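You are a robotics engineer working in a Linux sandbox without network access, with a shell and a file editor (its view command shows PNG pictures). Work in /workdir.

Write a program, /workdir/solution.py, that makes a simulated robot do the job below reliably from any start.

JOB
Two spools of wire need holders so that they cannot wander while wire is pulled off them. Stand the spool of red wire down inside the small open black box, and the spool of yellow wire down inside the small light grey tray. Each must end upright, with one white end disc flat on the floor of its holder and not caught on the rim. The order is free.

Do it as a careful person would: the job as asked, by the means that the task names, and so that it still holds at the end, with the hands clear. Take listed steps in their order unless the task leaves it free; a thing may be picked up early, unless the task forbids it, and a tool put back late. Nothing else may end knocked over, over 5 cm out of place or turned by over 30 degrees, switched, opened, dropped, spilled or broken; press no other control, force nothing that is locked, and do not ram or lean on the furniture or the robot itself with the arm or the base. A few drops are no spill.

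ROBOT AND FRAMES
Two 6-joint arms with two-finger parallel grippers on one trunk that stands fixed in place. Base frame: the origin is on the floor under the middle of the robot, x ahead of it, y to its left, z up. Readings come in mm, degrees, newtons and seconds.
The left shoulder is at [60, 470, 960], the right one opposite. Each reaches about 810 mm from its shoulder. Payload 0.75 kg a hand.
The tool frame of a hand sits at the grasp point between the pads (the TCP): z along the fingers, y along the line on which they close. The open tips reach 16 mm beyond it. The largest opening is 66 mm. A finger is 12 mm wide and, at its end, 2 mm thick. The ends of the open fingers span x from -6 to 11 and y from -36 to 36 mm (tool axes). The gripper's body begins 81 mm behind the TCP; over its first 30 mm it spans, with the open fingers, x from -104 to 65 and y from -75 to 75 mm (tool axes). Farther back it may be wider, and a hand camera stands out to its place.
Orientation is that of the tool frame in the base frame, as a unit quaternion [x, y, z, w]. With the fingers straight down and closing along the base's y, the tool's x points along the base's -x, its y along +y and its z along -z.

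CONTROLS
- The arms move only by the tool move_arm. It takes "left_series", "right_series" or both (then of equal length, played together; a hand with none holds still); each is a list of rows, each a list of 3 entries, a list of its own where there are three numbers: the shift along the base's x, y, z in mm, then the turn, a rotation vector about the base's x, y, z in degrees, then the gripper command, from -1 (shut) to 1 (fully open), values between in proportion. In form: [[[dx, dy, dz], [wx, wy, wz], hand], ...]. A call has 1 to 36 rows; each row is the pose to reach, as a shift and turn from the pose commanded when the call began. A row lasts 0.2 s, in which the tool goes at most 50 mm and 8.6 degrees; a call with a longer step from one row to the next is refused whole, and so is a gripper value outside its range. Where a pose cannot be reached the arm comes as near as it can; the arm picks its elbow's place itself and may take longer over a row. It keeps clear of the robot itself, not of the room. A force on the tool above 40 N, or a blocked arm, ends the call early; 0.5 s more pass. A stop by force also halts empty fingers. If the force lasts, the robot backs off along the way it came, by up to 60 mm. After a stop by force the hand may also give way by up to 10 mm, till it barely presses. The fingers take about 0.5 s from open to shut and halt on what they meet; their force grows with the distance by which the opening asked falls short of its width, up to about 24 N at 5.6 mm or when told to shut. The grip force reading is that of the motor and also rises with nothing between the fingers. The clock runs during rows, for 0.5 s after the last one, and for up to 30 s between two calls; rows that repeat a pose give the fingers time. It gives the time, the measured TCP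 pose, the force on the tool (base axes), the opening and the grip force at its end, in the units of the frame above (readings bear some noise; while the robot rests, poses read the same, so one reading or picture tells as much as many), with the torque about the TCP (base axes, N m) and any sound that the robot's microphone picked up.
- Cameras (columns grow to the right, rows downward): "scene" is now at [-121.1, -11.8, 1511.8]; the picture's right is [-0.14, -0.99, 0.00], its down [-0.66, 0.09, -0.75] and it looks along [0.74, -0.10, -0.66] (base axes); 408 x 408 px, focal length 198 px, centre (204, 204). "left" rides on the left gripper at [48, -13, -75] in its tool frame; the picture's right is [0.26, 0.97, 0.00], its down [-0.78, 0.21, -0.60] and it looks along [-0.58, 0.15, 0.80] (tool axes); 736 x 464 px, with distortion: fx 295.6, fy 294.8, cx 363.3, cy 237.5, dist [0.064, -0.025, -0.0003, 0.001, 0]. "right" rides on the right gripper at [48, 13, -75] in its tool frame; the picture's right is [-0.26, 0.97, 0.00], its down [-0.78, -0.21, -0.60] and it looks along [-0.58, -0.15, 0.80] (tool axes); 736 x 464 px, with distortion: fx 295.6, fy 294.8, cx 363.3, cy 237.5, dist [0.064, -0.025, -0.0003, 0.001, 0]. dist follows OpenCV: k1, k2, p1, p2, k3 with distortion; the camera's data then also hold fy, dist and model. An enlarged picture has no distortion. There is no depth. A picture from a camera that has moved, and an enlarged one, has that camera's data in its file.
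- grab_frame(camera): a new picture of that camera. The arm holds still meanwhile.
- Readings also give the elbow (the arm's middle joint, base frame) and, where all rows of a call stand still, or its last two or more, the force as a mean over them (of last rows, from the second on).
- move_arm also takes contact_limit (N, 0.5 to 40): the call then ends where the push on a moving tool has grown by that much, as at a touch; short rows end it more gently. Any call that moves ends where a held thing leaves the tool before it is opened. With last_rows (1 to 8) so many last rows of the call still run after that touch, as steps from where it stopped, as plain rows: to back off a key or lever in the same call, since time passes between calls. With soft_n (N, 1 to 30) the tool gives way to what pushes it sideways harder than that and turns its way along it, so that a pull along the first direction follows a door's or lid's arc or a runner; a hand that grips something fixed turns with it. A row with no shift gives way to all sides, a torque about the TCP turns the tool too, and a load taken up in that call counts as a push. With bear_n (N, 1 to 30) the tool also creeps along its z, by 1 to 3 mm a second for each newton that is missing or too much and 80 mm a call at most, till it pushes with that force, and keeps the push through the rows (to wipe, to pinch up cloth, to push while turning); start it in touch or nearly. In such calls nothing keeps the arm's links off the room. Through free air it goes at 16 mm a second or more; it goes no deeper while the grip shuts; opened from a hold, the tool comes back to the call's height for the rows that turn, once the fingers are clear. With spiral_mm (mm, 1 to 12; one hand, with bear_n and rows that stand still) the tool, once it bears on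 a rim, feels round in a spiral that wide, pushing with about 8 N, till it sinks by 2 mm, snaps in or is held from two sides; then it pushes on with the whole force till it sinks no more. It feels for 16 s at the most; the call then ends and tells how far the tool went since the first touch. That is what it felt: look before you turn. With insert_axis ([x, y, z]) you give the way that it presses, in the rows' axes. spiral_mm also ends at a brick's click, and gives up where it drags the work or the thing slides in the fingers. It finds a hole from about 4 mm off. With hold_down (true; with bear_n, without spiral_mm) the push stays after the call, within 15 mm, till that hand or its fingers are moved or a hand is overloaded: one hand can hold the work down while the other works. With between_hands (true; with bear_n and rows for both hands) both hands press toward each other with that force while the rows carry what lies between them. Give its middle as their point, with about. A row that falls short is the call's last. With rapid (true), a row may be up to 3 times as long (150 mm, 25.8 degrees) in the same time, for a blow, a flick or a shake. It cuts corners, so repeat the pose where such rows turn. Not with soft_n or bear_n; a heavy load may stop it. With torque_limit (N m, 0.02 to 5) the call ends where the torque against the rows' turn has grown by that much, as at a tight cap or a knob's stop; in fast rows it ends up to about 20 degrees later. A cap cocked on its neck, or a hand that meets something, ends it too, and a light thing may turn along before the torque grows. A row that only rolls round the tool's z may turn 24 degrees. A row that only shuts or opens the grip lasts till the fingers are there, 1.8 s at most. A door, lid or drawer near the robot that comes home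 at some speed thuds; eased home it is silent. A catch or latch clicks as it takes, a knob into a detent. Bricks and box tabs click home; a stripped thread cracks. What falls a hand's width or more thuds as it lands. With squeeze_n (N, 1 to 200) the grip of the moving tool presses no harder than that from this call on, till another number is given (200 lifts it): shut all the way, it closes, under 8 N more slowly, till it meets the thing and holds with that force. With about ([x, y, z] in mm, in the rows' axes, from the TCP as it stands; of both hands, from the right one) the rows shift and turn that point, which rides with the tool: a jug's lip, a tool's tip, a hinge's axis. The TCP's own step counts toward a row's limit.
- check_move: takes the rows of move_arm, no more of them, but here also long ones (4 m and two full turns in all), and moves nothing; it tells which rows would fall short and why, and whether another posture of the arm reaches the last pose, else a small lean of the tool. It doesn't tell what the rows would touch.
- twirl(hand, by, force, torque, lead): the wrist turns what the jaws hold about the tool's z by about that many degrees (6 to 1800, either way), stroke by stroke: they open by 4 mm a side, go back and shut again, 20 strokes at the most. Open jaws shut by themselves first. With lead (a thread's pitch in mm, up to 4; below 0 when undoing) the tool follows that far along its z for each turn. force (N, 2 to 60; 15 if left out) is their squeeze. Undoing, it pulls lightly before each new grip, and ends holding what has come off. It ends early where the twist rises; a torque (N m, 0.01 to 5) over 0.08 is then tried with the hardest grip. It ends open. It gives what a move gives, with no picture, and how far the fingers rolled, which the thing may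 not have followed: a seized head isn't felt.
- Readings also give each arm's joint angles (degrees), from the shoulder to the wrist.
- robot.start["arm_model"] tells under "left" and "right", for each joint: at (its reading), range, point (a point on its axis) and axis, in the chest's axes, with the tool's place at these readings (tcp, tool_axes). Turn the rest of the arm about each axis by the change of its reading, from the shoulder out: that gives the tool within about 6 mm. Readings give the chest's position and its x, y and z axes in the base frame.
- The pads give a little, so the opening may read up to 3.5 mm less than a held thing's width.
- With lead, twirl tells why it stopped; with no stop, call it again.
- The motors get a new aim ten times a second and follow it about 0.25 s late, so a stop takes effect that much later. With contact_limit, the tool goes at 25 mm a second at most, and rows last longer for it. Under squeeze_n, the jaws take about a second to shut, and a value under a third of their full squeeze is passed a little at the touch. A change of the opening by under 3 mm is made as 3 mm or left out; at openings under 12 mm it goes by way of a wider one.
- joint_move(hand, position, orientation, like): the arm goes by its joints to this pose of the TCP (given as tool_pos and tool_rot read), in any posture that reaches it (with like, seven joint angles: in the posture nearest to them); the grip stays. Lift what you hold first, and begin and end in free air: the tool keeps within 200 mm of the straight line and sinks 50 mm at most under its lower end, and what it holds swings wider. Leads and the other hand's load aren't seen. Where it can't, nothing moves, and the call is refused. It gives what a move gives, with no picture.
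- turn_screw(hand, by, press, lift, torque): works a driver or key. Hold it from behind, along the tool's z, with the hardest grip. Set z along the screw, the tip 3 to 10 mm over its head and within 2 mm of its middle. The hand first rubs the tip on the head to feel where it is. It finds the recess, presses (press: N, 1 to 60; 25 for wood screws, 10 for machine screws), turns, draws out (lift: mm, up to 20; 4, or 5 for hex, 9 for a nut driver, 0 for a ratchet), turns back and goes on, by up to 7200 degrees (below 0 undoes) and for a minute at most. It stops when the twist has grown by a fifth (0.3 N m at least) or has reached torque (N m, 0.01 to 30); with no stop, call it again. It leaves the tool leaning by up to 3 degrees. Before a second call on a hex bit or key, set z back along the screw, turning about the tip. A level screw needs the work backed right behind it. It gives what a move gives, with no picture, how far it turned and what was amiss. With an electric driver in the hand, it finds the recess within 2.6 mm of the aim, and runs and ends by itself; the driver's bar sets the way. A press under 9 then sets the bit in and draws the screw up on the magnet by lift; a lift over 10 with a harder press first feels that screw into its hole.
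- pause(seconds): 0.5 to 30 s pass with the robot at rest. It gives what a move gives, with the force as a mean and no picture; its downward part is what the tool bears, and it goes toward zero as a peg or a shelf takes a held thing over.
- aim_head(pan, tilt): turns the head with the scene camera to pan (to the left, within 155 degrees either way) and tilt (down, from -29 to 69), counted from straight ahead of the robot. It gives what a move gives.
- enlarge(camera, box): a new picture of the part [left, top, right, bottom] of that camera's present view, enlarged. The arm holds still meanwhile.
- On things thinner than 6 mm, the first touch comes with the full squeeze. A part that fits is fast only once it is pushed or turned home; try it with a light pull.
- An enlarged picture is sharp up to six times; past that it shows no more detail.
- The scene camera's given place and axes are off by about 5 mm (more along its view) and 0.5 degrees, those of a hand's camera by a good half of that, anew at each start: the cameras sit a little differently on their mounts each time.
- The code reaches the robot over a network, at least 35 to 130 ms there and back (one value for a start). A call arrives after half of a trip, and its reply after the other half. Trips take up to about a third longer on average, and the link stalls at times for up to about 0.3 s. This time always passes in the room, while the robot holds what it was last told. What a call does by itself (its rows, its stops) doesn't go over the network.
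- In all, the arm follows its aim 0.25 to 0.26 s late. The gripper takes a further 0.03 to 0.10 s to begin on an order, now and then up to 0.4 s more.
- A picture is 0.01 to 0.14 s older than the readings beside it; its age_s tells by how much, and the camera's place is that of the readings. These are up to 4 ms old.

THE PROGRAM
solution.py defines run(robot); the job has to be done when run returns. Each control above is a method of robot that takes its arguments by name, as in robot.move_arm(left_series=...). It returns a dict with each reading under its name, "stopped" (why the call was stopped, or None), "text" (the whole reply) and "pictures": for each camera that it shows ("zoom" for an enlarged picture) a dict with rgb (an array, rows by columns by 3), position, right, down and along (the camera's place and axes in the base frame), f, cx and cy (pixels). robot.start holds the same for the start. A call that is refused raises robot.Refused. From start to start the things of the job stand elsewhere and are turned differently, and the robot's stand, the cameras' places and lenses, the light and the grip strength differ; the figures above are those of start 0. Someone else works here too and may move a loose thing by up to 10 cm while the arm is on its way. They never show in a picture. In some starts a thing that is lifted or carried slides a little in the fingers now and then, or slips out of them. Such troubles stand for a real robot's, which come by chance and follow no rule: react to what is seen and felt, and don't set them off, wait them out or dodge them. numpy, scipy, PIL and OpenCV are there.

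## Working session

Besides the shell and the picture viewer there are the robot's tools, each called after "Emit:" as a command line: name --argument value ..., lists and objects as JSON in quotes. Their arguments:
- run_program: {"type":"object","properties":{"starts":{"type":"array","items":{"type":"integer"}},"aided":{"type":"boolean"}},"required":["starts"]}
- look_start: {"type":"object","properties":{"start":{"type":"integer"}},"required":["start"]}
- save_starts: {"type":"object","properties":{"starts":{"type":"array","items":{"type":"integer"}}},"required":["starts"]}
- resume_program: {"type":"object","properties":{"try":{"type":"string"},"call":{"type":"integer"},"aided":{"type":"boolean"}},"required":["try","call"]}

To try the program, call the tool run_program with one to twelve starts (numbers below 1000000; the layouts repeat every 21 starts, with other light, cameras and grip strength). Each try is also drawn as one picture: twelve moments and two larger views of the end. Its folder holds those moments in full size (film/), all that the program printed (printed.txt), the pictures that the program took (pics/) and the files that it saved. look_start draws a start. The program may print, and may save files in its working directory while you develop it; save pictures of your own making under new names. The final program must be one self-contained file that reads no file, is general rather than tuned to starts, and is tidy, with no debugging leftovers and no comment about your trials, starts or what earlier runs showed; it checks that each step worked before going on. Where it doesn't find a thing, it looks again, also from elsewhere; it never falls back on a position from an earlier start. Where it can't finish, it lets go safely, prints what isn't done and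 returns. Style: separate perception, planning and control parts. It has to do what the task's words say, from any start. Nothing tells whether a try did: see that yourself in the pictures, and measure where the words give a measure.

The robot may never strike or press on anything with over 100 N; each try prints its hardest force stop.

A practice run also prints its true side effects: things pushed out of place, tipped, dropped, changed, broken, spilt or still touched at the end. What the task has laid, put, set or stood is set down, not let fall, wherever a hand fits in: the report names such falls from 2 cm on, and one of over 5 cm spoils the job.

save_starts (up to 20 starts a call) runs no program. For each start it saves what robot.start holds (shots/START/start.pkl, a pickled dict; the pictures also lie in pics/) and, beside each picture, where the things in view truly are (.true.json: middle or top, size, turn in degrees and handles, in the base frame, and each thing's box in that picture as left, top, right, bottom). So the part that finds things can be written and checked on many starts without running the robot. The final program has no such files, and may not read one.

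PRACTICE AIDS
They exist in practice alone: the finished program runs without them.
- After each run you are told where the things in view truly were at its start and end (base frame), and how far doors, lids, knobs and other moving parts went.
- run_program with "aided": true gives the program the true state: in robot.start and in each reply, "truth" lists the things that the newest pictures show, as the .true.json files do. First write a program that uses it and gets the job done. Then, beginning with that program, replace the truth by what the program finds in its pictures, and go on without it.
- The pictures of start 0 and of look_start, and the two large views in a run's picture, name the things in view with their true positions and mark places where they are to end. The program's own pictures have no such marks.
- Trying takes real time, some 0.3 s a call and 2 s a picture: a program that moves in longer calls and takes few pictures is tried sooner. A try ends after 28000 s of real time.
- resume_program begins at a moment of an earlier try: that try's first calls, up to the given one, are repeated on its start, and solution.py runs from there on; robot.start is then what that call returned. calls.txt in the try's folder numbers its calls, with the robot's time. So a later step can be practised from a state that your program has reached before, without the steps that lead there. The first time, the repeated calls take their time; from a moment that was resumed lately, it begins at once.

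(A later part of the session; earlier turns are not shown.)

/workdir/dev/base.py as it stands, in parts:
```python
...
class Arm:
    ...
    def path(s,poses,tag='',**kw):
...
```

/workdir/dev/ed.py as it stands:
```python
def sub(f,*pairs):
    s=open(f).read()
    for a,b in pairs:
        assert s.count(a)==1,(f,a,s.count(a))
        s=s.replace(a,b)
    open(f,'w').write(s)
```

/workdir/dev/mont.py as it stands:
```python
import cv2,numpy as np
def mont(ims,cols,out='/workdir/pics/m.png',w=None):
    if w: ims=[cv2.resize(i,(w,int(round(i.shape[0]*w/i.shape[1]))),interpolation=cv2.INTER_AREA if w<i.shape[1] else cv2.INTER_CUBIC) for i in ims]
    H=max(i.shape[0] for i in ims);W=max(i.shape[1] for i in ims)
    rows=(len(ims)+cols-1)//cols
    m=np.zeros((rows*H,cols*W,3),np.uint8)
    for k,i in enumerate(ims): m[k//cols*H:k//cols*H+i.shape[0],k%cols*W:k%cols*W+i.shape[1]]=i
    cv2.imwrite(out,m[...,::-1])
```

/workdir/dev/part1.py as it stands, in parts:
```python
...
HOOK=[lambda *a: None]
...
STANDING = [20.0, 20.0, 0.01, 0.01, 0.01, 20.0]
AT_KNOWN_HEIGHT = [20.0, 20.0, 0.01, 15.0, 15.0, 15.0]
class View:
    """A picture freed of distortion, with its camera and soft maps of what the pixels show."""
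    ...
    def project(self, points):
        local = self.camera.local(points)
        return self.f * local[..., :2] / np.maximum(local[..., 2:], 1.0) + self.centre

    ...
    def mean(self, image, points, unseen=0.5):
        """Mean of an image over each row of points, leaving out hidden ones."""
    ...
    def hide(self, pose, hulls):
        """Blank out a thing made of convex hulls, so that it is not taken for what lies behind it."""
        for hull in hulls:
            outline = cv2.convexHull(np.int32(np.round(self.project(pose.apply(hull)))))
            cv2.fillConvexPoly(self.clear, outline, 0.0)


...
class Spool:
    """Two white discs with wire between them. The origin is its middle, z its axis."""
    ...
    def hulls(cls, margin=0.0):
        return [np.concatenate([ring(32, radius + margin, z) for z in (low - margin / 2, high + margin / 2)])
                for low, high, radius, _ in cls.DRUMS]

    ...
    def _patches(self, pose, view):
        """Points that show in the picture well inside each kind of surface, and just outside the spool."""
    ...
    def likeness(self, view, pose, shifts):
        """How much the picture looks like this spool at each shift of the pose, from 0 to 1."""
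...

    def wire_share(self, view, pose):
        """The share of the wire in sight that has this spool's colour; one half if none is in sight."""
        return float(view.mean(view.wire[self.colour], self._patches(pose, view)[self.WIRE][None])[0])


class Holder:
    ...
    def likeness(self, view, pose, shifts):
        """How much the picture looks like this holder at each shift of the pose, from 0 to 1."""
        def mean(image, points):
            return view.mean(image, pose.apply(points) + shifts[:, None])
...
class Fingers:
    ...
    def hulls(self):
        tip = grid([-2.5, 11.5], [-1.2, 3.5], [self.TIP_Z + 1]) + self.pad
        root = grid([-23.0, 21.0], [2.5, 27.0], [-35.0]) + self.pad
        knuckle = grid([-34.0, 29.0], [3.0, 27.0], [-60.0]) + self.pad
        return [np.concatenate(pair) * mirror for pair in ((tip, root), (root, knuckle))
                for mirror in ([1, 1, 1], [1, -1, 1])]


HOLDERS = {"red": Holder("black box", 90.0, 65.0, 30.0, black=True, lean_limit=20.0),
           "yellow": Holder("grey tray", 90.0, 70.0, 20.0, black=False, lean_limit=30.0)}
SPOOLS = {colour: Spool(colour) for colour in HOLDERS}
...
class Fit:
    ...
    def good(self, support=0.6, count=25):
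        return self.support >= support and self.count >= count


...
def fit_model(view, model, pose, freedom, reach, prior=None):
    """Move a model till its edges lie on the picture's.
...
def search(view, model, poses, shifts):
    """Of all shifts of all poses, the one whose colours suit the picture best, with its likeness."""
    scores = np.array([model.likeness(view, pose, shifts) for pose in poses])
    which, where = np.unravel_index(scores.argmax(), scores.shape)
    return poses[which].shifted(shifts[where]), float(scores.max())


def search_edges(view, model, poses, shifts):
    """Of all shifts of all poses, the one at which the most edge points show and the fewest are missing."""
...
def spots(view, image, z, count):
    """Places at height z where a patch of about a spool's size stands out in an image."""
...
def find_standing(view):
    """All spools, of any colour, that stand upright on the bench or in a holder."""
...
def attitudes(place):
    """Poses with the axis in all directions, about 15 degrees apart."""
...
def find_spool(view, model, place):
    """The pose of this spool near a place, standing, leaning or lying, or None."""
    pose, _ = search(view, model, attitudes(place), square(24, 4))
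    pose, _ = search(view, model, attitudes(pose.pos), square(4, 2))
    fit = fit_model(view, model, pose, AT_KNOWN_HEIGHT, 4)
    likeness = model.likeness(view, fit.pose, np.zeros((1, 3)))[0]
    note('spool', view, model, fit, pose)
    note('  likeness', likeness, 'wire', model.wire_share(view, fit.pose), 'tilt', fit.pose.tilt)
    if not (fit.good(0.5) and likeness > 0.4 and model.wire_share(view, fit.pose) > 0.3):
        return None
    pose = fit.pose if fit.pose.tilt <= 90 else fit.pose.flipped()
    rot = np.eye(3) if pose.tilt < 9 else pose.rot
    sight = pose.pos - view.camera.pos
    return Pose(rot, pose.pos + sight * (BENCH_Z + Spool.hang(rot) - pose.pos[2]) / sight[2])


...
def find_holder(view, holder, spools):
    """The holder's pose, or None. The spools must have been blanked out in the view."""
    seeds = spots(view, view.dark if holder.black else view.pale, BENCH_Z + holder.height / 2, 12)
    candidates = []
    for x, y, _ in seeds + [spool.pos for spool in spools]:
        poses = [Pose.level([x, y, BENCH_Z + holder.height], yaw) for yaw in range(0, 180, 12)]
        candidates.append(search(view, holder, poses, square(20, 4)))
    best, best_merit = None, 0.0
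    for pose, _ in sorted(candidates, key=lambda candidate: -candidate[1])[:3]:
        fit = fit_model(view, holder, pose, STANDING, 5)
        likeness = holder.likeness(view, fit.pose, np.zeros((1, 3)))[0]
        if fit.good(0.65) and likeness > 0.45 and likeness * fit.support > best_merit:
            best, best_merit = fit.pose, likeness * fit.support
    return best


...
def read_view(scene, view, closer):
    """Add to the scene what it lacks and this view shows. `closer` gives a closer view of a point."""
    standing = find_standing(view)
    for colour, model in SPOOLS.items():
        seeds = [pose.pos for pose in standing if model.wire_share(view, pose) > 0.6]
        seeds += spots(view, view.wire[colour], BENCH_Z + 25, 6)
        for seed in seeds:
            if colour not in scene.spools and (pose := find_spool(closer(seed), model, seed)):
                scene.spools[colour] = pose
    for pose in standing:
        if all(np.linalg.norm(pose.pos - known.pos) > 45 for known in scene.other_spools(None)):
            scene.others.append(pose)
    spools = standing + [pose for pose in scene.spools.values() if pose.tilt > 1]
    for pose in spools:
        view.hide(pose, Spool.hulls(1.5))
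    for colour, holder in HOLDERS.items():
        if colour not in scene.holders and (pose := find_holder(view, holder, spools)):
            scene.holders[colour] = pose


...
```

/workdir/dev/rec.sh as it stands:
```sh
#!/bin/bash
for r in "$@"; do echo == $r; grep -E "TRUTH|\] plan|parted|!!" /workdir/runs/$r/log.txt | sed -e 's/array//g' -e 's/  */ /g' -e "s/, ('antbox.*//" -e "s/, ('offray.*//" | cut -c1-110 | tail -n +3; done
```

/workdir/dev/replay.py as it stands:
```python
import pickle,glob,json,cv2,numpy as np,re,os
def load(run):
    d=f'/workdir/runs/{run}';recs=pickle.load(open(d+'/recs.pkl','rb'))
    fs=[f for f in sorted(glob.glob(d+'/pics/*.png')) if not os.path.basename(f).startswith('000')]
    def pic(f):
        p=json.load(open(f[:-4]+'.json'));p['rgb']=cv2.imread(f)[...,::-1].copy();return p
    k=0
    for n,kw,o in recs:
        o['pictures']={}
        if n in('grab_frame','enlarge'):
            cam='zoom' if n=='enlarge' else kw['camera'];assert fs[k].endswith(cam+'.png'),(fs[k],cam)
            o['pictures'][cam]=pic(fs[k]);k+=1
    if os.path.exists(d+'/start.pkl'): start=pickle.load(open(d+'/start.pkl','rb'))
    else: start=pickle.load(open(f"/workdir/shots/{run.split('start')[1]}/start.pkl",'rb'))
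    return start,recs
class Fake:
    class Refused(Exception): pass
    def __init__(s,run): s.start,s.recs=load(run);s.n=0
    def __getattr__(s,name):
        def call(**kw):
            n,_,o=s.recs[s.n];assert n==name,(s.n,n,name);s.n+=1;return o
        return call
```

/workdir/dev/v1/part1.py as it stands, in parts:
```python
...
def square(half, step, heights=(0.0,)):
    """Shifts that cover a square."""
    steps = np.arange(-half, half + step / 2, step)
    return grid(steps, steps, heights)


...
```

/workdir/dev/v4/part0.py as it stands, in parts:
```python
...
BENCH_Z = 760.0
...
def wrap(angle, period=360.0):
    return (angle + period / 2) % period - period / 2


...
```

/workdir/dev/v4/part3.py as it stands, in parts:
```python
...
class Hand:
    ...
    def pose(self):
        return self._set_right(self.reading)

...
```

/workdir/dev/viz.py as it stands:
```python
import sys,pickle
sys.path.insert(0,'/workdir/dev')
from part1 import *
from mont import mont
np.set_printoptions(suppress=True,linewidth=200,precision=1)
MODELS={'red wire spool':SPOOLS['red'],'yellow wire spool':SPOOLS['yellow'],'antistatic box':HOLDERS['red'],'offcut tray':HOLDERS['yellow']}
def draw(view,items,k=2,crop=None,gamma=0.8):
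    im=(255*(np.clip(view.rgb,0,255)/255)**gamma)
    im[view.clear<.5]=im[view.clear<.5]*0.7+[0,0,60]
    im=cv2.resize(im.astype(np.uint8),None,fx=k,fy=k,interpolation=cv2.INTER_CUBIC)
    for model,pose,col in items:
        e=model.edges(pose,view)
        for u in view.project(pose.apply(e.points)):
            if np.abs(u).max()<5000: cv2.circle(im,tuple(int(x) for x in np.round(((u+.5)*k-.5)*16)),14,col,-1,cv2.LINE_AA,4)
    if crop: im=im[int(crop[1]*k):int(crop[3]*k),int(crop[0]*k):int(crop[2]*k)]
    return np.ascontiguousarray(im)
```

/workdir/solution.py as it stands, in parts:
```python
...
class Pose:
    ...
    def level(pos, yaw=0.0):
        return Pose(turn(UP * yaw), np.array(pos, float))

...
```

```bash
cd /workdir/dev; cat > t22.py <<'E'
"""offline: find_spool on every close head zoom with a known spool near its middle"""
import sys,glob,time,os,pickle
from viz import *
import replay,part1
from multiprocessing import Pool
def build():
    out=[]
    for run in sorted(glob.glob('/workdir/runs/*')):
        run=run.split('/')[-1]
        if int(run[:3])<8: continue
        try: start,recs=replay.load(run)
        except Exception as e: continue
        seen=set()
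        for i,(n,kw,o) in enumerate(recs):
            if n=='enlarge' and kw['box'][2]-kw['box'][0]<100:
                for t in o.get('truth',[]):
                    if t['name'] in('red wire spool','yellow wire spool') and 'centre' in t:
                        p=o['pictures']['zoom'];v=View(p);u=v.project(np.array(t['centre']))
                        key=(t['name'],tuple(np.round(np.array(t['centre'])/4)))
                        if key in seen or np.abs(u-204).max()>50: continue
                        seen.add(key);out.append((run,i+1,p,t))
    pickle.dump(out,open('/tmp/zooms.pkl','wb'))
def one(c):
    run,i,p,t=c;v=View(p);m=MODELS[t['name']];last=[];HOOK[0]=lambda *a: last.append(a)
    sp=spots(v,v.wire[m.colour],BENCH_Z+25,2)
    if not sp: return (run,i,m.colour,t,None,0,0,0,0)
    seed=min(sp,key=lambda p:np.linalg.norm(p-t['centre']))
    t0=time.time();r=find_spool(v,m,seed);f=last[-2][3]
    return (run,i,m.colour,t,r,f.support,last[-1][1],last[-1][3],f.pose.tilt)
if __name__=='__main__':
    if not os.path.exists('/tmp/zooms.pkl'): build()
    C=pickle.load(open('/tmp/zooms.pkl','rb'));t0=time.time()
    with Pool(2) as P: R=P.map(one,C)
    print(len(R),'cases %.0fs'%(time.time()-t0));groups={}
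    for run,i,c,t,r,sup,like,wire,ft in R:
        tt=min(t['tilt'],180-t['tilt']);g=(c,'tilted' if tt>5 else 'seated' if t['centre'][2]>780 else 'bench')
        bad=r is None or abs(r.tilt-tt)>10 or np.linalg.norm(r.pos-t['centre'])>20
        groups.setdefault(g,[]).append((sup,like,wire,abs(min(ft,180-ft)-tt),bad))
        if bad: print('BAD',run,i,g,'true',tt,'->',None if r is None else (round(r.tilt),r.pos-t['centre']),'sup %.2f like %.2f wire %.2f'%(sup,like,wire))
    for g,a in sorted(groups.items()):
        a=np.array(a,float);print(g,len(a),'bad',int(a[:,4].sum()),'min sup/like/wire',np.array2string(a[:,:3].min(0),precision=2),'tilt err med/max %.1f %.1f'%(np.median(a[:,3]),a[:,3].max()))
E
OMP_NUM_THREADS=1 python3 t22.py
```

```text
266 cases 121s
BAD 009_start1 76 ('yellow', 'seated') true 0 -> None sup 0.31 like 0.60 wire 0.98
BAD 009_start25 50 ('yellow', 'seated') true 0 -> None sup 0.33 like 0.54 wire 0.98
BAD 009_start30 65 ('yellow', 'seated') true 0 -> None sup 0.10 like 0.61 wire 0.93
BAD 010_start21 62 ('yellow', 'seated') true 0 -> None sup 0.21 like 0.68 wire 0.97
BAD 010_start23 97 ('yellow', 'seated') true 0 -> None sup 0.22 like 0.68 wire 0.98
BAD 010_start29 7 ('yellow', 'bench') true 0 -> None sup 0.07 like 0.70 wire 0.98
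BAD 010_start29 56 ('yellow', 'bench') true 0 -> None sup 0.19 like 0.63 wire 0.98
BAD 010_start29 75 ('yellow', 'bench') true 0 -> None sup 0.32 like 0.67 wire 0.98
BAD 010_start31 7 ('yellow', 'bench') true 0 -> None sup 0.28 like 0.60 wire 0.98
BAD 010_start31 64 ('yellow', 'seated') true 0 -> None sup 0.05 like 0.67 wire 0.98
BAD 011_start46 115 ('yellow', 'seated') true 0 -> None sup 0.15 like 0.58 wire 0.96
BAD 011_start51 57 ('yellow', 'tilted') true 30 -> None sup 0.30 like 0.57 wire 0.98
BAD 011_start51 97 ('yellow', 'bench') true 0 -> None sup 0.35 like 0.61 wire 0.98
BAD 011_start51 123 ('yellow', 'seated') true 0 -> None sup 0.31 like 0.65 wire 0.98
BAD 012_start50 8 ('yellow', 'bench') true 0 -> None sup 0.07 like 0.74 wire 0.98
BAD 014_start44 54 ('yellow', 'seated') true 0 -> None sup 0.03 like 0.61 wire 0.98
BAD 014_start49 33 ('yellow', 'tilted') true 22 -> None sup 0.31 like 0.62 wire 0.95
BAD 014_start49 53 ('yellow', 'bench') true 0 -> None sup 0.07 like 0.73 wire 0.97
BAD 014_start50 7 ('yellow', 'bench') true 0 -> None sup 0.31 like 0.72 wire 0.98
BAD 015_start45 61 ('yellow', 'seated') true 0 -> None sup 0.09 like 0.60 wire 0.97
BAD 015_start48 82 ('yellow', 'seated') true 0 -> None sup 0.29 like 0.52 wire 0.98
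BAD 015_start48 183 ('yellow', 'seated') true 0 -> None sup 0.42 like 0.61 wire 0.98
BAD 015_start52 7 ('yellow', 'bench') true 0 -> None sup 0.33 like 0.61 wire 0.98
BAD 015_start52 63 ('yellow', 'seated') true 0 -> None sup 0.05 like 0.65 wire 0.98
BAD 015_start64 61 ('yellow', 'seated') true 0 -> None sup 0.28 like 0.64 wire 0.98
BAD 015_start68 61 ('yellow', 'seated') true 0 -> None sup 0.22 like 0.57 wire 0.95
BAD 015_start70 62 ('yellow', 'seated') true 0 -> None sup 0.22 like 0.55 wire 0.76
BAD 015_start71 7 ('yellow', 'bench') true 0 -> (50, array([177.5, -64.4,  14.6])) sup 0.57 like 0.54 wire 0.98
BAD 015_start71 61 ('yellow', 'seated') true 0 -> None sup 0.06 like 0.66 wire 0.98
BAD 017_start85 39 ('red', 'tilted') true 90 -> None sup 0.49 like 0.68 wire 0.98
BAD 018_start22 67 ('red', 'tilted') true 90 -> None sup 0.39 like 0.91 wire 0.98
BAD 018_start88 53 ('yellow', 'bench') true 0 -> None sup 0.21 like 0.49 wire 0.98
BAD 018_start88 79 ('yellow', 'seated') true 0 -> None sup 0.26 like 0.50 wire 0.98
BAD 021_start65 63 ('yellow', 'seated') true 0 -> None sup 0.18 like 0.66 wire 0.98
BAD 021_start66 43 ('yellow', 'seated') true 0 -> None sup 0.19 like 0.51 wire 0.98
BAD 021_start67 77 ('yellow', 'seated') true 0 -> None sup 0.31 like 0.63 wire 0.98
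BAD 021_start69 115 ('yellow', 'seated') true 0 -> None sup 0.18 like 0.62 wire 0.98
BAD 021_start72 52 ('yellow', 'seated') true 0 -> None sup 0.09 like 0.63 wire 0.98
BAD 021_start73 7 ('yellow', 'bench') true 0 -> None sup 0.41 like 0.64 wire 0.98
BAD 021_start73 59 ('yellow', 'seated') true 0 -> None sup 0.03 like 0.66 wire 0.98
BAD 021_start84 79 ('yellow', 'seated') true 0 -> None sup 0.05 like 0.68 wire 0.96
BAD 021_start94 7 ('yellow', 'bench') true 0 -> None sup 0.49 like 0.63 wire 0.98
BAD 021_start94 43 ('yellow', 'seated') true 0 -> None sup 0.29 like 0.66 wire 0.98
('red', 'bench') 87 bad 0 min sup/like/wire [0.53 0.78 0.98] tilt err med/max 0.8 2.7
('red', 'seated') 43 bad 0 min sup/like/wire [0.77 0.8  0.63] tilt err med/max 1.1 2.8
('red', 'tilted') 21 bad 2 min sup/like/wire [0.39 0.68 0.88] tilt err med/max 0.5 7.6
('yellow', 'bench') 73 bad 13 min sup/like/wire [0.07 0.49 0.97] tilt err med/max 0.7 83.8
('yellow', 'seated') 34 bad 26 min sup/like/wire [0.03 0.5  0.76] tilt err med/max 72.9 89.2
('yellow', 'tilted') 8 bad 2 min sup/like/wire [0.3  0.57 0.95] tilt err med/max 0.5 58.9
```

```bash
cd /workdir/dev; python3 - <<'E'
from ed import sub
sub('t22.py',('sp=spots(v,v.wire[m.colour],BENCH_Z+25,2)','sp=spots(v,v.wire[m.colour],BENCH_Z+25,8)'))
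E
cat > t23.py <<'E'
"""offline: false finds on colour spots that are no spool"""
import sys,glob,time,os,pickle
from viz import *
from multiprocessing import Pool
def one(c):
    run,i,p,t=c;v=View(p);out=[]
    for m in SPOOLS.values():
        if MODELS[t['name']].colour!=m.colour: continue
        for seed in spots(v,v.wire[m.colour],BENCH_Z+25,6):
            if np.linalg.norm(seed-t['centre'])<70 or np.abs(v.project(seed)-204).max()>170: continue
            last=[];HOOK[0]=lambda *a: last.append(a)
            r=find_spool(v,m,seed);f=last[-2][3]
            im=None
            if f.support>0.42:
                u=np.clip(v.project(f.pose.pos),60,348).astype(int)
                im=draw(v,[(m,f.pose,(0,255,0) if r else (255,0,0))],k=2,crop=(u[0]-60,u[1]-60,u[0]+60,u[1]+60))
            out.append((run,i,m.colour,r is not None,f.support,last[-1][1],f.merit,f.pose.tilt,im))
    return out
if __name__=='__main__':
    C=pickle.load(open('/tmp/zooms.pkl','rb'))
    with Pool(2) as P: R=sum(P.map(one,C),[])
    print(len(R),'false seeds; accepted',sum(r[3] for r in R));R.sort(key=lambda r:-r[4])
    for r in R[:10]: print(r[:4],'sup %.2f like %.2f merit %.0f tilt %.0f'%r[4:8])
    ims=[r[8] for r in R[:10] if r[8] is not None]
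    if ims: mont(ims,min(5,len(ims)))
E
OMP_NUM_THREADS=1 python3 t22.py; OMP_NUM_THREADS=1 python3 t23.py
```

```text
266 cases 124s
BAD 017_start85 39 ('red', 'tilted') true 90 -> None sup 0.49 like 0.68 wire 0.98
BAD 018_start22 67 ('red', 'tilted') true 90 -> None sup 0.39 like 0.91 wire 0.98
('red', 'bench') 87 bad 0 min sup/like/wire [0.53 0.78 0.98] tilt err med/max 0.8 2.7
('red', 'seated') 43 bad 0 min sup/like/wire [0.77 0.8  0.63] tilt err med/max 1.1 2.8
('red', 'tilted') 21 bad 2 min sup/like/wire [0.39 0.68 0.88] tilt err med/max 0.5 7.6
('yellow', 'bench') 73 bad 0 min sup/like/wire [0.69 0.91 0.98] tilt err med/max 0.7 3.3
('yellow', 'seated') 34 bad 0 min sup/like/wire [0.72 0.77 0.96] tilt err med/max 1.1 2.9
('yellow', 'tilted') 8 bad 0 min sup/like/wire [0.74 0.69 0.98] tilt err med/max 0.4 3.1
198 false seeds; accepted 0
('018_start22', 67, 'red', False) sup 0.52 like 0.29 merit 3 tilt 59
('018_start22', 90, 'red', False) sup 0.51 like 0.20 merit 11 tilt 65
('021_start94', 7, 'yellow', False) sup 0.49 like 0.63 merit 10 tilt 75
('014_start44', 54, 'yellow', False) sup 0.48 like 0.53 merit 3 tilt 53
('021_start69', 115, 'yellow', False) sup 0.47 like 0.61 merit 28 tilt 76
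('014_start50', 7, 'yellow', False) sup 0.46 like 0.74 merit 1 tilt 45
('018_start88', 31, 'yellow', False) sup 0.44 like 0.61 merit 2 tilt 47
('014_start49', 53, 'yellow', False) sup 0.42 like 0.72 merit 21 tilt 46
('015_start48', 183, 'yellow', False) sup 0.42 like 0.61 merit 4 tilt 76
('009_start30', 7, 'yellow', False) sup 0.39 like 0.62 merit 23 tilt 76
```

View /workdir/pics/m.png

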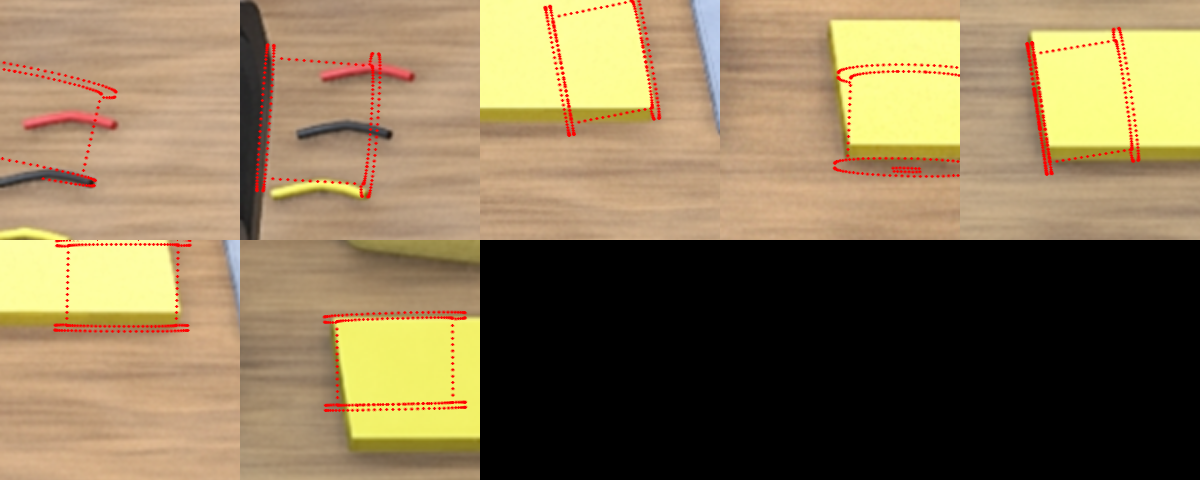

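```bash
cd /workdir/dev; cp /workdir/solution.py v4/solution_final_candidate1.py; cp part*.py v4/; python3 - <<'E'
from ed import sub
sub('part1.py',
('''    def wire_share(self, view, pose):
        """The share of the wire in sight that has this spool's colour; one half if none is in sight."""
        return float(view.mean(view.wire[self.colour], self._patches(pose, view)[self.WIRE][None])[0])
''','''    def wire_share(self, view, pose, surface=WIRE):
        """The share of a surface in sight that has the colour of this spool's wire; one half if none is in sight."""
        return float(view.mean(view.wire[self.colour], self._patches(pose, view)[surface][None])[0])
'''),
('''    pose, _ = search(view, model, attitudes(pose.pos), square(4, 2))
    fit = fit_model(view, model, pose, AT_KNOWN_HEIGHT, 4)
''','''    guesses = (search(view, model, attitudes(pose.pos), square(4, 2))[0],
               search_edges(view, model, [Pose.level(pose.pos)], square(20, 2)))
    fit = max((fit_model(view, model, guess, AT_KNOWN_HEIGHT, 4) for guess in guesses), key=lambda fit: fit.merit)
'''),
("""'tilt', fit.pose.tilt)
    if not""","""'tilt', fit.pose.tilt, 'around', model.wire_share(view, fit.pose, Spool.NOTHING))
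    if not"""))
sub('t22.py',
("return (run,i,m.colour,t,None,0,0,0,0)","return (run,i,m.colour,t,None,0,0,0,0,0,0)"),
("last[-1][3],f.pose.tilt)","last[-1][3],f.pose.tilt,f.merit,last[-1][7])"),
("wire,ft in R","wire,ft,merit,around in R"),
("tt),bad))","tt),bad,merit,around))"),
("%(sup,like,wire))","%(sup,like,wire),merit,around)"),
("a[:,3].max()))","a[:,3].max()),'merit',np.sort(a[:,5])[:4].round(),'around',np.array2string(np.sort(a[:,6])[-3:],precision=2))"))
sub('t23.py',
("f.pose.tilt,im))","f.pose.tilt,im,last[-1][7]))"),
("%r[4:8])","%r[4:8],'around %.2f'%r[9])\n    print('top merit',[(round(r[6]),round(r[9],2),round(r[5],2)) for r in sorted(R,key=lambda r:-r[6])[:8]])\n    print('low around',[(round(r[4],2),round(r[6]),round(r[9],2),round(r[5],2)) for r in R if r[9]<0.2 and r[5]>0.4][:8])"))
E
OMP_NUM_THREADS=1 python3 t22.py; OMP_NUM_THREADS=1 python3 t23.py; python3 t21.py
```

```text
266 cases 123s
BAD 017_start85 39 ('red', 'tilted') true 90 -> None sup 0.49 like 0.68 wire 0.98 9.858882984549979 0.016108494251966476
BAD 018_start22 67 ('red', 'tilted') true 90 -> None sup 0.39 like 0.91 wire 0.98 16.73477860786276 0.016139507293701172
('red', 'bench') 87 bad 0 min sup/like/wire [0.53 0.78 0.98] tilt err med/max 0.8 2.7 merit [45. 57. 59. 60.] around [0.02 0.02 0.02]
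('red', 'seated') 43 bad 0 min sup/like/wire [0.77 0.8  0.63] tilt err med/max 1.1 2.8 merit [62. 66. 68. 69.] around [0.02 0.02 0.02]
('red', 'tilted') 21 bad 2 min sup/like/wire [0.39 0.68 0.88] tilt err med/max 0.5 7.6 merit [10. 17. 76. 76.] around [0.02 0.02 0.02]
('yellow', 'bench') 73 bad 0 min sup/like/wire [0.69 0.91 0.98] tilt err med/max 0.7 3.3 merit [44. 44. 57. 60.] around [0.02 0.02 0.02]
('yellow', 'seated') 34 bad 0 min sup/like/wire [0.72 0.77 0.96] tilt err med/max 1.1 2.9 merit [55. 57. 63. 65.] around [0.02 0.02 0.02]
('yellow', 'tilted') 8 bad 0 min sup/like/wire [0.74 0.69 0.98] tilt err med/max 0.4 3.1 merit [60. 70. 85. 89.] around [0.02 0.02 0.02]
198 false seeds; accepted 0
('018_start22', 67, 'red', False) sup 0.52 like 0.29 merit 3 tilt 59 around 0.06
('018_start22', 90, 'red', False) sup 0.51 like 0.20 merit 11 tilt 65 around 0.03
('021_start94', 7, 'yellow', False) sup 0.49 like 0.63 merit 10 tilt 75 around 0.40
('014_start44', 54, 'yellow', False) sup 0.48 like 0.53 merit 3 tilt 53 around 0.38
('021_start69', 115, 'yellow', False) sup 0.47 like 0.61 merit 28 tilt 76 around 0.42
('014_start50', 7, 'yellow', False) sup 0.46 like 0.74 merit 1 tilt 45 around 0.27
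('018_start88', 31, 'yellow', False) sup 0.44 like 0.61 merit 2 tilt 47 around 0.43
('014_start49', 53, 'yellow', False) sup 0.42 like 0.72 merit 21 tilt 46 around 0.27
('015_start48', 183, 'yellow', False) sup 0.42 like 0.61 merit 4 tilt 76 around 0.42
('009_start30', 7, 'yellow', False) sup 0.39 like 0.62 merit 23 tilt 76 around 0.42
top merit [(28, 0.42, np.float64(0.61)), (27, 0.38, np.float64(0.62)), (23, 0.42, np.float64(0.62)), (22, 0.31, np.float64(0.71)), (21, 0.27, np.float64(0.72)), (20, 0.44, np.float64(0.6)), (18, 0.39, np.float64(0.65)), (11, 0.03, np.float64(0.2))]
low around [(np.float64(0.38), -5, 0.13, np.float64(0.4)), (np.float64(0.1), -22, 0.13, np.float64(0.43))]
[array([495.92,  87.58, 779.  ]), array([621.32,  19.48, 779.  ]), array([ 429.27, -212.8 ,  779.  ])] [[0.40476399660110474, 0.018161602318286896], [0.017565561458468437, 0.017565561458468437], [0.018524562940001488, 0.9593155980110168]]
spots [array([474.,  84., 785.])]
[494.  88. 798.] [497.  88. 779.] 0.9535364989993935 0.89937106918239 143 [495.92  87.58 779.  ]
spool 0.8291139240506329 131 [496.05  87.5  779.  ] 1.3166208464218552
  likeness 0.7893423948688304 wire 0.5675775408744812 tilt 1.3166208464218552 around 0.016264721751213074
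077_zoom red [495.92  87.58 779.  ] True
spool 0.8291139240506329 131 [496.05  87.5  779.  ] 1.3166208464218552
  likeness 0.596882190952318 wire 0.018662389367818832 tilt 1.3166208464218552 around 0.016264721751213074
077_zoom yellow [495.92  87.58 779.  ] False
spool 0.8974358974358975 140 [ 429.32 -212.94  779.  ] 0.9222583115383917
  likeness 0.6175945176106311 wire 0.018592296168208122 tilt 0.9222583115383917 around 0.016160883009433746
078_zoom red [ 429.27 -212.8   779.  ] False
spool 0.8974358974358975 140 [ 429.32 -212.94  779.  ] 0.9222583115383917
  likeness 0.9778010355150825 wire 0.981407642364502 tilt 0.9222583115383917 around 0.016160883009433746
078_zoom yellow [ 429.27 -212.8   779.  ] True
```

```bash
cd /workdir/dev; python3 - <<'E'
from ed import sub
sub('part1.py',
('''    if not (fit.good(0.5) and likeness > 0.4 and model.wire_share(view, fit.pose) > 0.3):
''','''    stands_out = model.wire_share(view, fit.pose, Spool.NOTHING) < 0.1
    if not (fit.good(0.5 if stands_out else 0.68) and likeness > 0.4 and model.wire_share(view, fit.pose) > 0.2):
'''),
('if model.wire_share(view, pose) > 0.6]','if model.wire_share(view, pose) > 0.2]'),
('''    """The pose of this spool near a place, standing, leaning or lying, or None."""
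''','''    """The pose of this spool near a place, standing, leaning or lying, or None.

    An upright pose is always tried, since a holder's wall may hide so much that the colours mislead.
    """
'''))
E
cat > t24.py <<'E'
"""offline: standing spools and holders on every overview"""
import sys,glob,time,os,pickle
from viz import *
import replay
from multiprocessing import Pool
def cases(run):
    try: start,recs=replay.load(run)
    except Exception as e: return []
    out=[];seen=set();known={}
    for i,(n,kw,o) in enumerate(recs):
        for t in o.get('truth',[]):
            if 'centre' in t: known[t['name']]=t
        if n=='enlarge' and kw['box'][2]-kw['box'][0]>150 and 'truth' in o and recs[i-1][0]!='pause':
            v=View(o['pictures']['zoom']);st=find_standing(v);msg=[];stat=[]
            for name in('red wire spool','yellow wire spool'):
                t=known[name];m=MODELS[name]
                if t.get('tilt',0)%180==0:
                    near=[p for p in st if np.linalg.norm(p.pos-t['centre'])<25]
                    if not near: msg.append(name+' not standing')
                    elif m.wire_share(v,near[0])<0.35: msg.append(name+' share %.2f'%m.wire_share(v,near[0]))
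            tilted=any(known[k].get('tilt',0)%180 for k in('red wire spool','yellow wire spool'))
            for p in st: v.hide(p,Spool.hulls(1.5))
            for c,name in(('red','antistatic box'),('yellow','offcut tray')):
                h=HOLDERS[c];p=find_holder(v,h,st);t=known[name]
                if p is None: msg.append(name+' NONE'+(' (tilted spool about)' if tilted else ''))
                else:
                    e=np.linalg.norm((p.pos-t['centre'])[:2]);a=wrap(p.yaw-t['yaw'],180)
                    if e>22 or abs(a)>5: msg.append(name+' off %.0f %.0f'%(e,a))
                    stat.append((c,fit_model(v,h,p,STANDING,2).support,h.likeness(v,p,np.zeros((1,3)))[0]))
            out.append((run,i+1,msg,stat))
    return out
if __name__=='__main__':
    runs=[r.split('/')[-1] for r in sorted(glob.glob('/workdir/runs/*'))];runs=[r for r in runs if 9<=int(r[:3])]
    with Pool(2) as P: R=sum(P.map(cases,runs,1),[])
    print(len(R),'overviews')
    for r in R:
        if r[2]: print(r[:3])
    for c in HOLDERS:
        a=np.array([s[1:] for r in R for s in r[3] if s[0]==c]);print(c,np.sort(a[:,0])[:6].round(2).tolist(),np.sort(a[:,1])[:6].round(2).tolist())
E
OMP_NUM_THREADS=1 timeout 560 python3 t24.py
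```

```text
220 overviews
('011_start22', 27, ['antistatic box NONE (tilted spool about)'])
('011_start27', 76, ['antistatic box NONE (tilted spool about)'])
('011_start47', 30, ['antistatic box NONE (tilted spool about)'])
('014_start47', 47, ['antistatic box NONE'])
('014_start50', 5, ['antistatic box NONE'])
('014_start50', 24, ['antistatic box NONE'])
('014_start50', 47, ['antistatic box NONE'])
('014_start50', 70, ['antistatic box NONE'])
('014_start50', 100, ['antistatic box NONE'])
('016_start90', 27, ['antistatic box NONE (tilted spool about)'])
('017_start85', 38, ['antistatic box NONE (tilted spool about)'])
('017_start88', 27, ['offcut tray NONE (tilted spool about)'])
('017_start93', 37, ['antistatic box NONE (tilted spool about)'])
('018_start22', 45, ['antistatic box NONE (tilted spool about)'])
('018_start88', 27, ['offcut tray NONE (tilted spool about)'])
red [0.71, 0.71, 0.72, 0.73, 0.74, 0.75] [0.68, 0.68, 0.69, 0.7, 0.7, 0.71]
yellow [0.85, 0.86, 0.86, 0.88, 0.88, 0.89] [0.58, 0.61, 0.61, 0.63, 0.63, 0.64]
```

```bash
cd /workdir/dev; cat > t25.py <<'E'
from viz import *
import replay
ims=[]
for run,i in (('014_start50',5),('014_start50',100),('014_start47',47)):
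    start,recs=replay.load(run);o=recs[i-1][2];v=View(o['pictures']['zoom']);st=find_standing(v)
    for p in st: v.hide(p,Spool.hulls(1.5))
    holder=HOLDERS['red'];t=[t for t in o['truth'] if t['name']=='antistatic box' and 'centre' in t][0]
    seeds = spots(v, v.dark, BENCH_Z + holder.height / 2, 12);c=[]
    for x, y, _ in seeds + [s.pos for s in st]:
        poses = [Pose.level([x, y, BENCH_Z + holder.height], yaw) for yaw in range(0, 180, 12)]
        c.append(search(v, holder, poses, square(20, 4)))
    print(run,i,t['centre'],t['yaw']);items=[]
    for pose,l in sorted(c,key=lambda c:-c[1])[:4]:
        f=fit_model(v,holder,pose,STANDING,5);print('  ',pose.pos,round(pose.yaw),'%.2f'%l,'->',f.pose.pos,round(f.pose.yaw),'sup %.2f'%f.support,f.count,'like %.2f'%holder.likeness(v,f.pose,np.zeros((1,3)))[0]);items.append((holder,f.pose,(0,255,0)))
    u=v.project(np.array(t['centre'])).astype(int)
    ims.append(draw(v,items,k=4,crop=(u[0]-45,u[1]-45,u[0]+45,u[1]+45)));ims.append(draw(v,[],k=4,crop=(u[0]-45,u[1]-45,u[0]+45,u[1]+45)))
mont(ims[::2]+ims[1::2],3)
E
python3 t25.py; ./rec.sh 014_start50 2>/dev/null | head -5; grep -c enlarge ../runs/014_start50/calls.txt; head -22 ../runs/014_start50/calls.txt | tr '\n' ';'
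```

```text
014_start50 5 [543.0, 173.0, 775.0] -1.0
   [566. 180. 790.] 0 0.58 -> [566.9 180.  790. ] -1 sup 0.49 67 like 0.55
   [210. 220. 790.] 84 0.51 -> [205.7 221.  790. ] 89 sup 0.36 49 like 0.50
   [534. 180. 790.] 0 0.46 -> [529.1 180.8 790. ] -1 sup 0.62 86 like 0.42
   [218. 328. 790.] 132 0.43 -> [219.2 327.4 790. ] 133 sup 0.10 10 like 0.42
014_start50 100 [543.0, 173.0, 775.0] -1.0
   [566. 180. 790.] 0 0.58 -> [566.8 180.1 790. ] -1 sup 0.49 67 like 0.56
   [210. 220. 790.] 84 0.51 -> [205.5 220.7 790. ] 89 sup 0.38 52 like 0.50
   [534. 180. 790.] 0 0.46 -> [529.4 180.8 790. ] -1 sup 0.64 88 like 0.42
   [218. 328. 790.] 132 0.43 -> [218.7 328.2 790. ] 132 sup 0.13 13 like 0.43
014_start47 47 [529.0, 136.0, 775.0] 167.0
   [538. 120. 790.] 168 0.49 -> [539.6 121.1 790. ] 167 sup 0.51 70 like 0.49
   [210.  -8. 790.] 84 0.46 -> [203.4  -8.  790. ] 90 sup 0.25 35 like 0.42
   [210.  24. 790.] 96 0.45 -> [203.4  24.  790. ] 90 sup 0.25 35 like 0.42
   [210. 180. 790.] 84 0.45 -> [206.2 182.1 790. ] 85 sup 0.17 24 like 0.43
== 014_start50
[18 27.3] !! move_arm ['stopped in row 7 (left hand): the held thing left the tool; the commanded pose is now 
[24 38.1] TRUTH [('redool', [392.0, 75.0, 779.0], 0, 102.0), ('yelool', [388.0, -79.0, 779.0], 0, -140.0)
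[27 38.1] plan red left True [550.6 180.2 790. ] lean 0 gc 0.0 cost 2.19
[47 74.1] TRUTH [('redool', [512.0, -38.0, 781.0], 0, 89.0), ('yelool', [388.0, -79.0, 779.0], 0, -140.0)
26
1 1.2 s aim_head;2 1.3 s grab_frame;3 4.3 s move_arm;4 7.7 s move_arm;5 7.8 s enlarge;6 8.3 s enlarge;7 9.3 s enlarge;8 11.0 s enlarge;9 16.5 s move_arm;10 16.6 s grab_frame;11 19.0 s move_arm;12 19.1 s grab_frame;13 21.1 s move_arm;14 21.2 s grab_frame;15 23.1 s move_arm;16 23.2 s grab_frame;17 24.6 s move_arm;18 27.3 s move_arm;19 28.3 s pause;20 29.9 s move_arm;21 31.5 s move_arm;22 33.7 s move_arm;
```

View /workdir/pics/m.png

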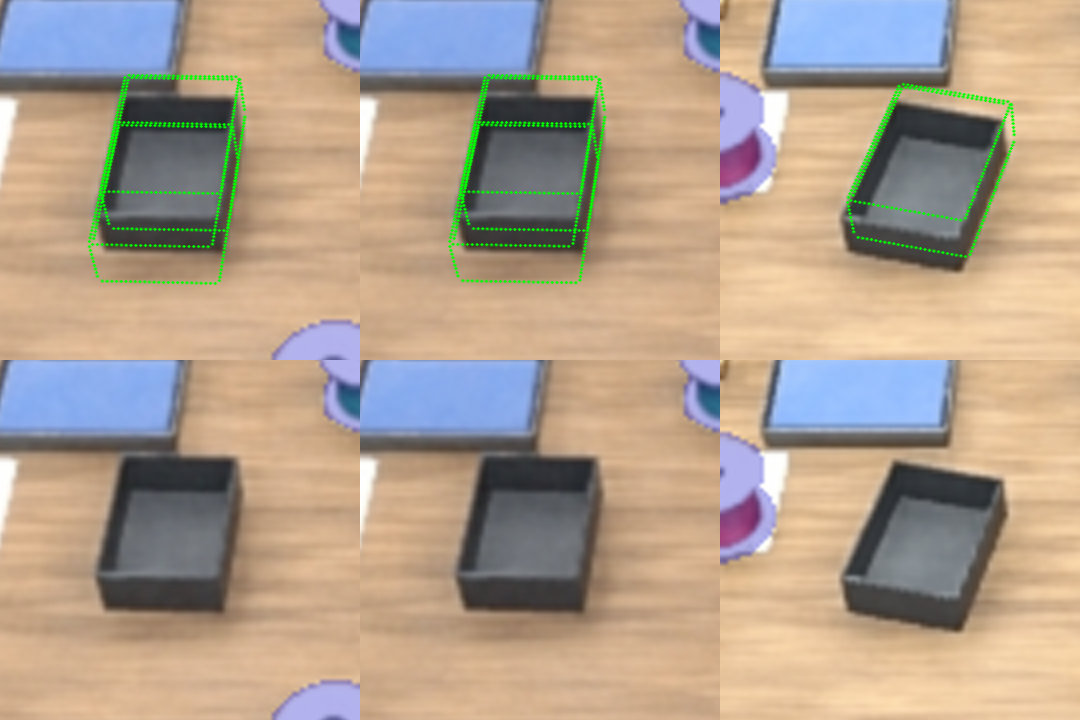

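```bash
cd /workdir/dev; python3 - <<'E'
from ed import sub
sub('part1.py',('candidates.append(search(view, holder, poses, square(20, 4)))','candidates.append(search(view, holder, poses, square(40, 4)))'))
sub('t24.py',("            for p in st: v.hide(p,Spool.hulls(1.5))\n","""            for k in('red wire spool','yellow wire spool'):
                if known[k].get('tilt',0)%180:
                    for n2,kw2,o2 in recs[i+1:i+9]:
                        if n2!='enlarge' or kw2['box'][2]-kw2['box'][0]>100: continue
                        w=View(o2['pictures']['zoom'])
                        if np.abs(w.project(np.array(known[k]['centre']))-204).max()<50:
                            seed=min(spots(w,w.wire[MODELS[k].colour],BENCH_Z+25,8),key=lambda p:np.linalg.norm(p-known[k]['centre']))
                            if (p:=find_spool(w,MODELS[k],seed)): st.append(p);break
            for p in st: v.hide(p,Spool.hulls(1.5))
"""))
E
time OMP_NUM_THREADS=1 timeout 575 python3 t24.py
```

```text
220 overviews
('010_start28', 42, ['offcut tray NONE'])
('010_start28', 59, ['offcut tray NONE'])
('010_start28', 86, ['offcut tray NONE'])
red [0.71, 0.71, 0.72, 0.73, 0.74, 0.75] [0.65, 0.68, 0.68, 0.7, 0.7, 0.71]
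yellow [0.85, 0.86, 0.88, 0.88, 0.89, 0.92] [0.58, 0.61, 0.61, 0.63, 0.63, 0.64]
real	4m58.378s
user	9m45.222s
sys	0m3.780s
```

```bash
cd /workdir/dev; sed -e "s/(('014_start50',5),('014_start50',100),('014_start47',47))/(('010_start28',42),('010_start28',59),('010_start28',86))/" -e "s/HOLDERS\['red'\]/HOLDERS['yellow']/; s/antistatic box/offcut tray/; s/v.dark/v.pale/; s/square(20, 4)/square(40, 4)/; s/\[:4\]/[:6]/" t25.py > t26.py; python3 t26.py
```

```text
010_start28 42 [482.0, -92.0, 770.0] 41.0
   [578. 312. 780.] 84 0.69 -> [578.6 317.7 780. ] 86 sup 0.51 70 like 0.68
   [578. 312. 780.] 84 0.69 -> [578.6 317.7 780. ] 86 sup 0.51 70 like 0.68
   [578. 352. 780.] 84 0.67 -> [578.9 349.9 780. ] 90 sup 0.51 70 like 0.72
   [488.8 -88.9 780. ] 48 0.65 -> [490.6 -92.7 780. ] 40 sup 0.96 98 like 0.67
   [490. -88. 780.] 48 0.63 -> [490.6 -92.7 780. ] 40 sup 0.96 98 like 0.67
   [490. -88. 780.] 48 0.63 -> [490.6 -92.7 780. ] 40 sup 0.96 98 like 0.67
010_start28 59 [482.0, -92.0, 770.0] 41.0
   [578. 312. 780.] 84 0.68 -> [579.9 317.2 780. ] 83 sup 0.47 64 like 0.66
   [578. 312. 780.] 84 0.68 -> [579.9 317.2 780. ] 83 sup 0.47 64 like 0.66
   [578. 352. 780.] 84 0.67 -> [578.9 349.9 780. ] 90 sup 0.52 71 like 0.72
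   [488.8 -88.9 780. ] 48 0.65 -> [490.6 -92.7 780. ] 40 sup 0.95 97 like 0.67
   [490. -88. 780.] 48 0.63 -> [490.6 -92.7 780. ] 40 sup 0.96 98 like 0.67
   [490. -88. 780.] 48 0.63 -> [490.6 -92.7 780. ] 40 sup 0.96 98 like 0.67
010_start28 86 [482.0, -92.0, 770.0] 41.0
   [578. 312. 780.] 84 0.68 -> [578.6 318.  780. ] 87 sup 0.52 71 like 0.68
   [578. 312. 780.] 84 0.68 -> [578.6 318.  780. ] 87 sup 0.52 71 like 0.68
   [578. 352. 780.] 84 0.67 -> [578.9 349.9 780. ] 90 sup 0.52 71 like 0.72
   [488.8 -88.9 780. ] 48 0.65 -> [490.6 -92.7 780. ] 40 sup 0.96 98 like 0.67
   [490. -88. 780.] 48 0.63 -> [490.6 -92.7 780. ] 40 sup 0.96 98 like 0.67
   [490. -88. 780.] 48 0.63 -> [490.6 -92.7 780. ] 40 sup 0.96 98 like 0.67
```

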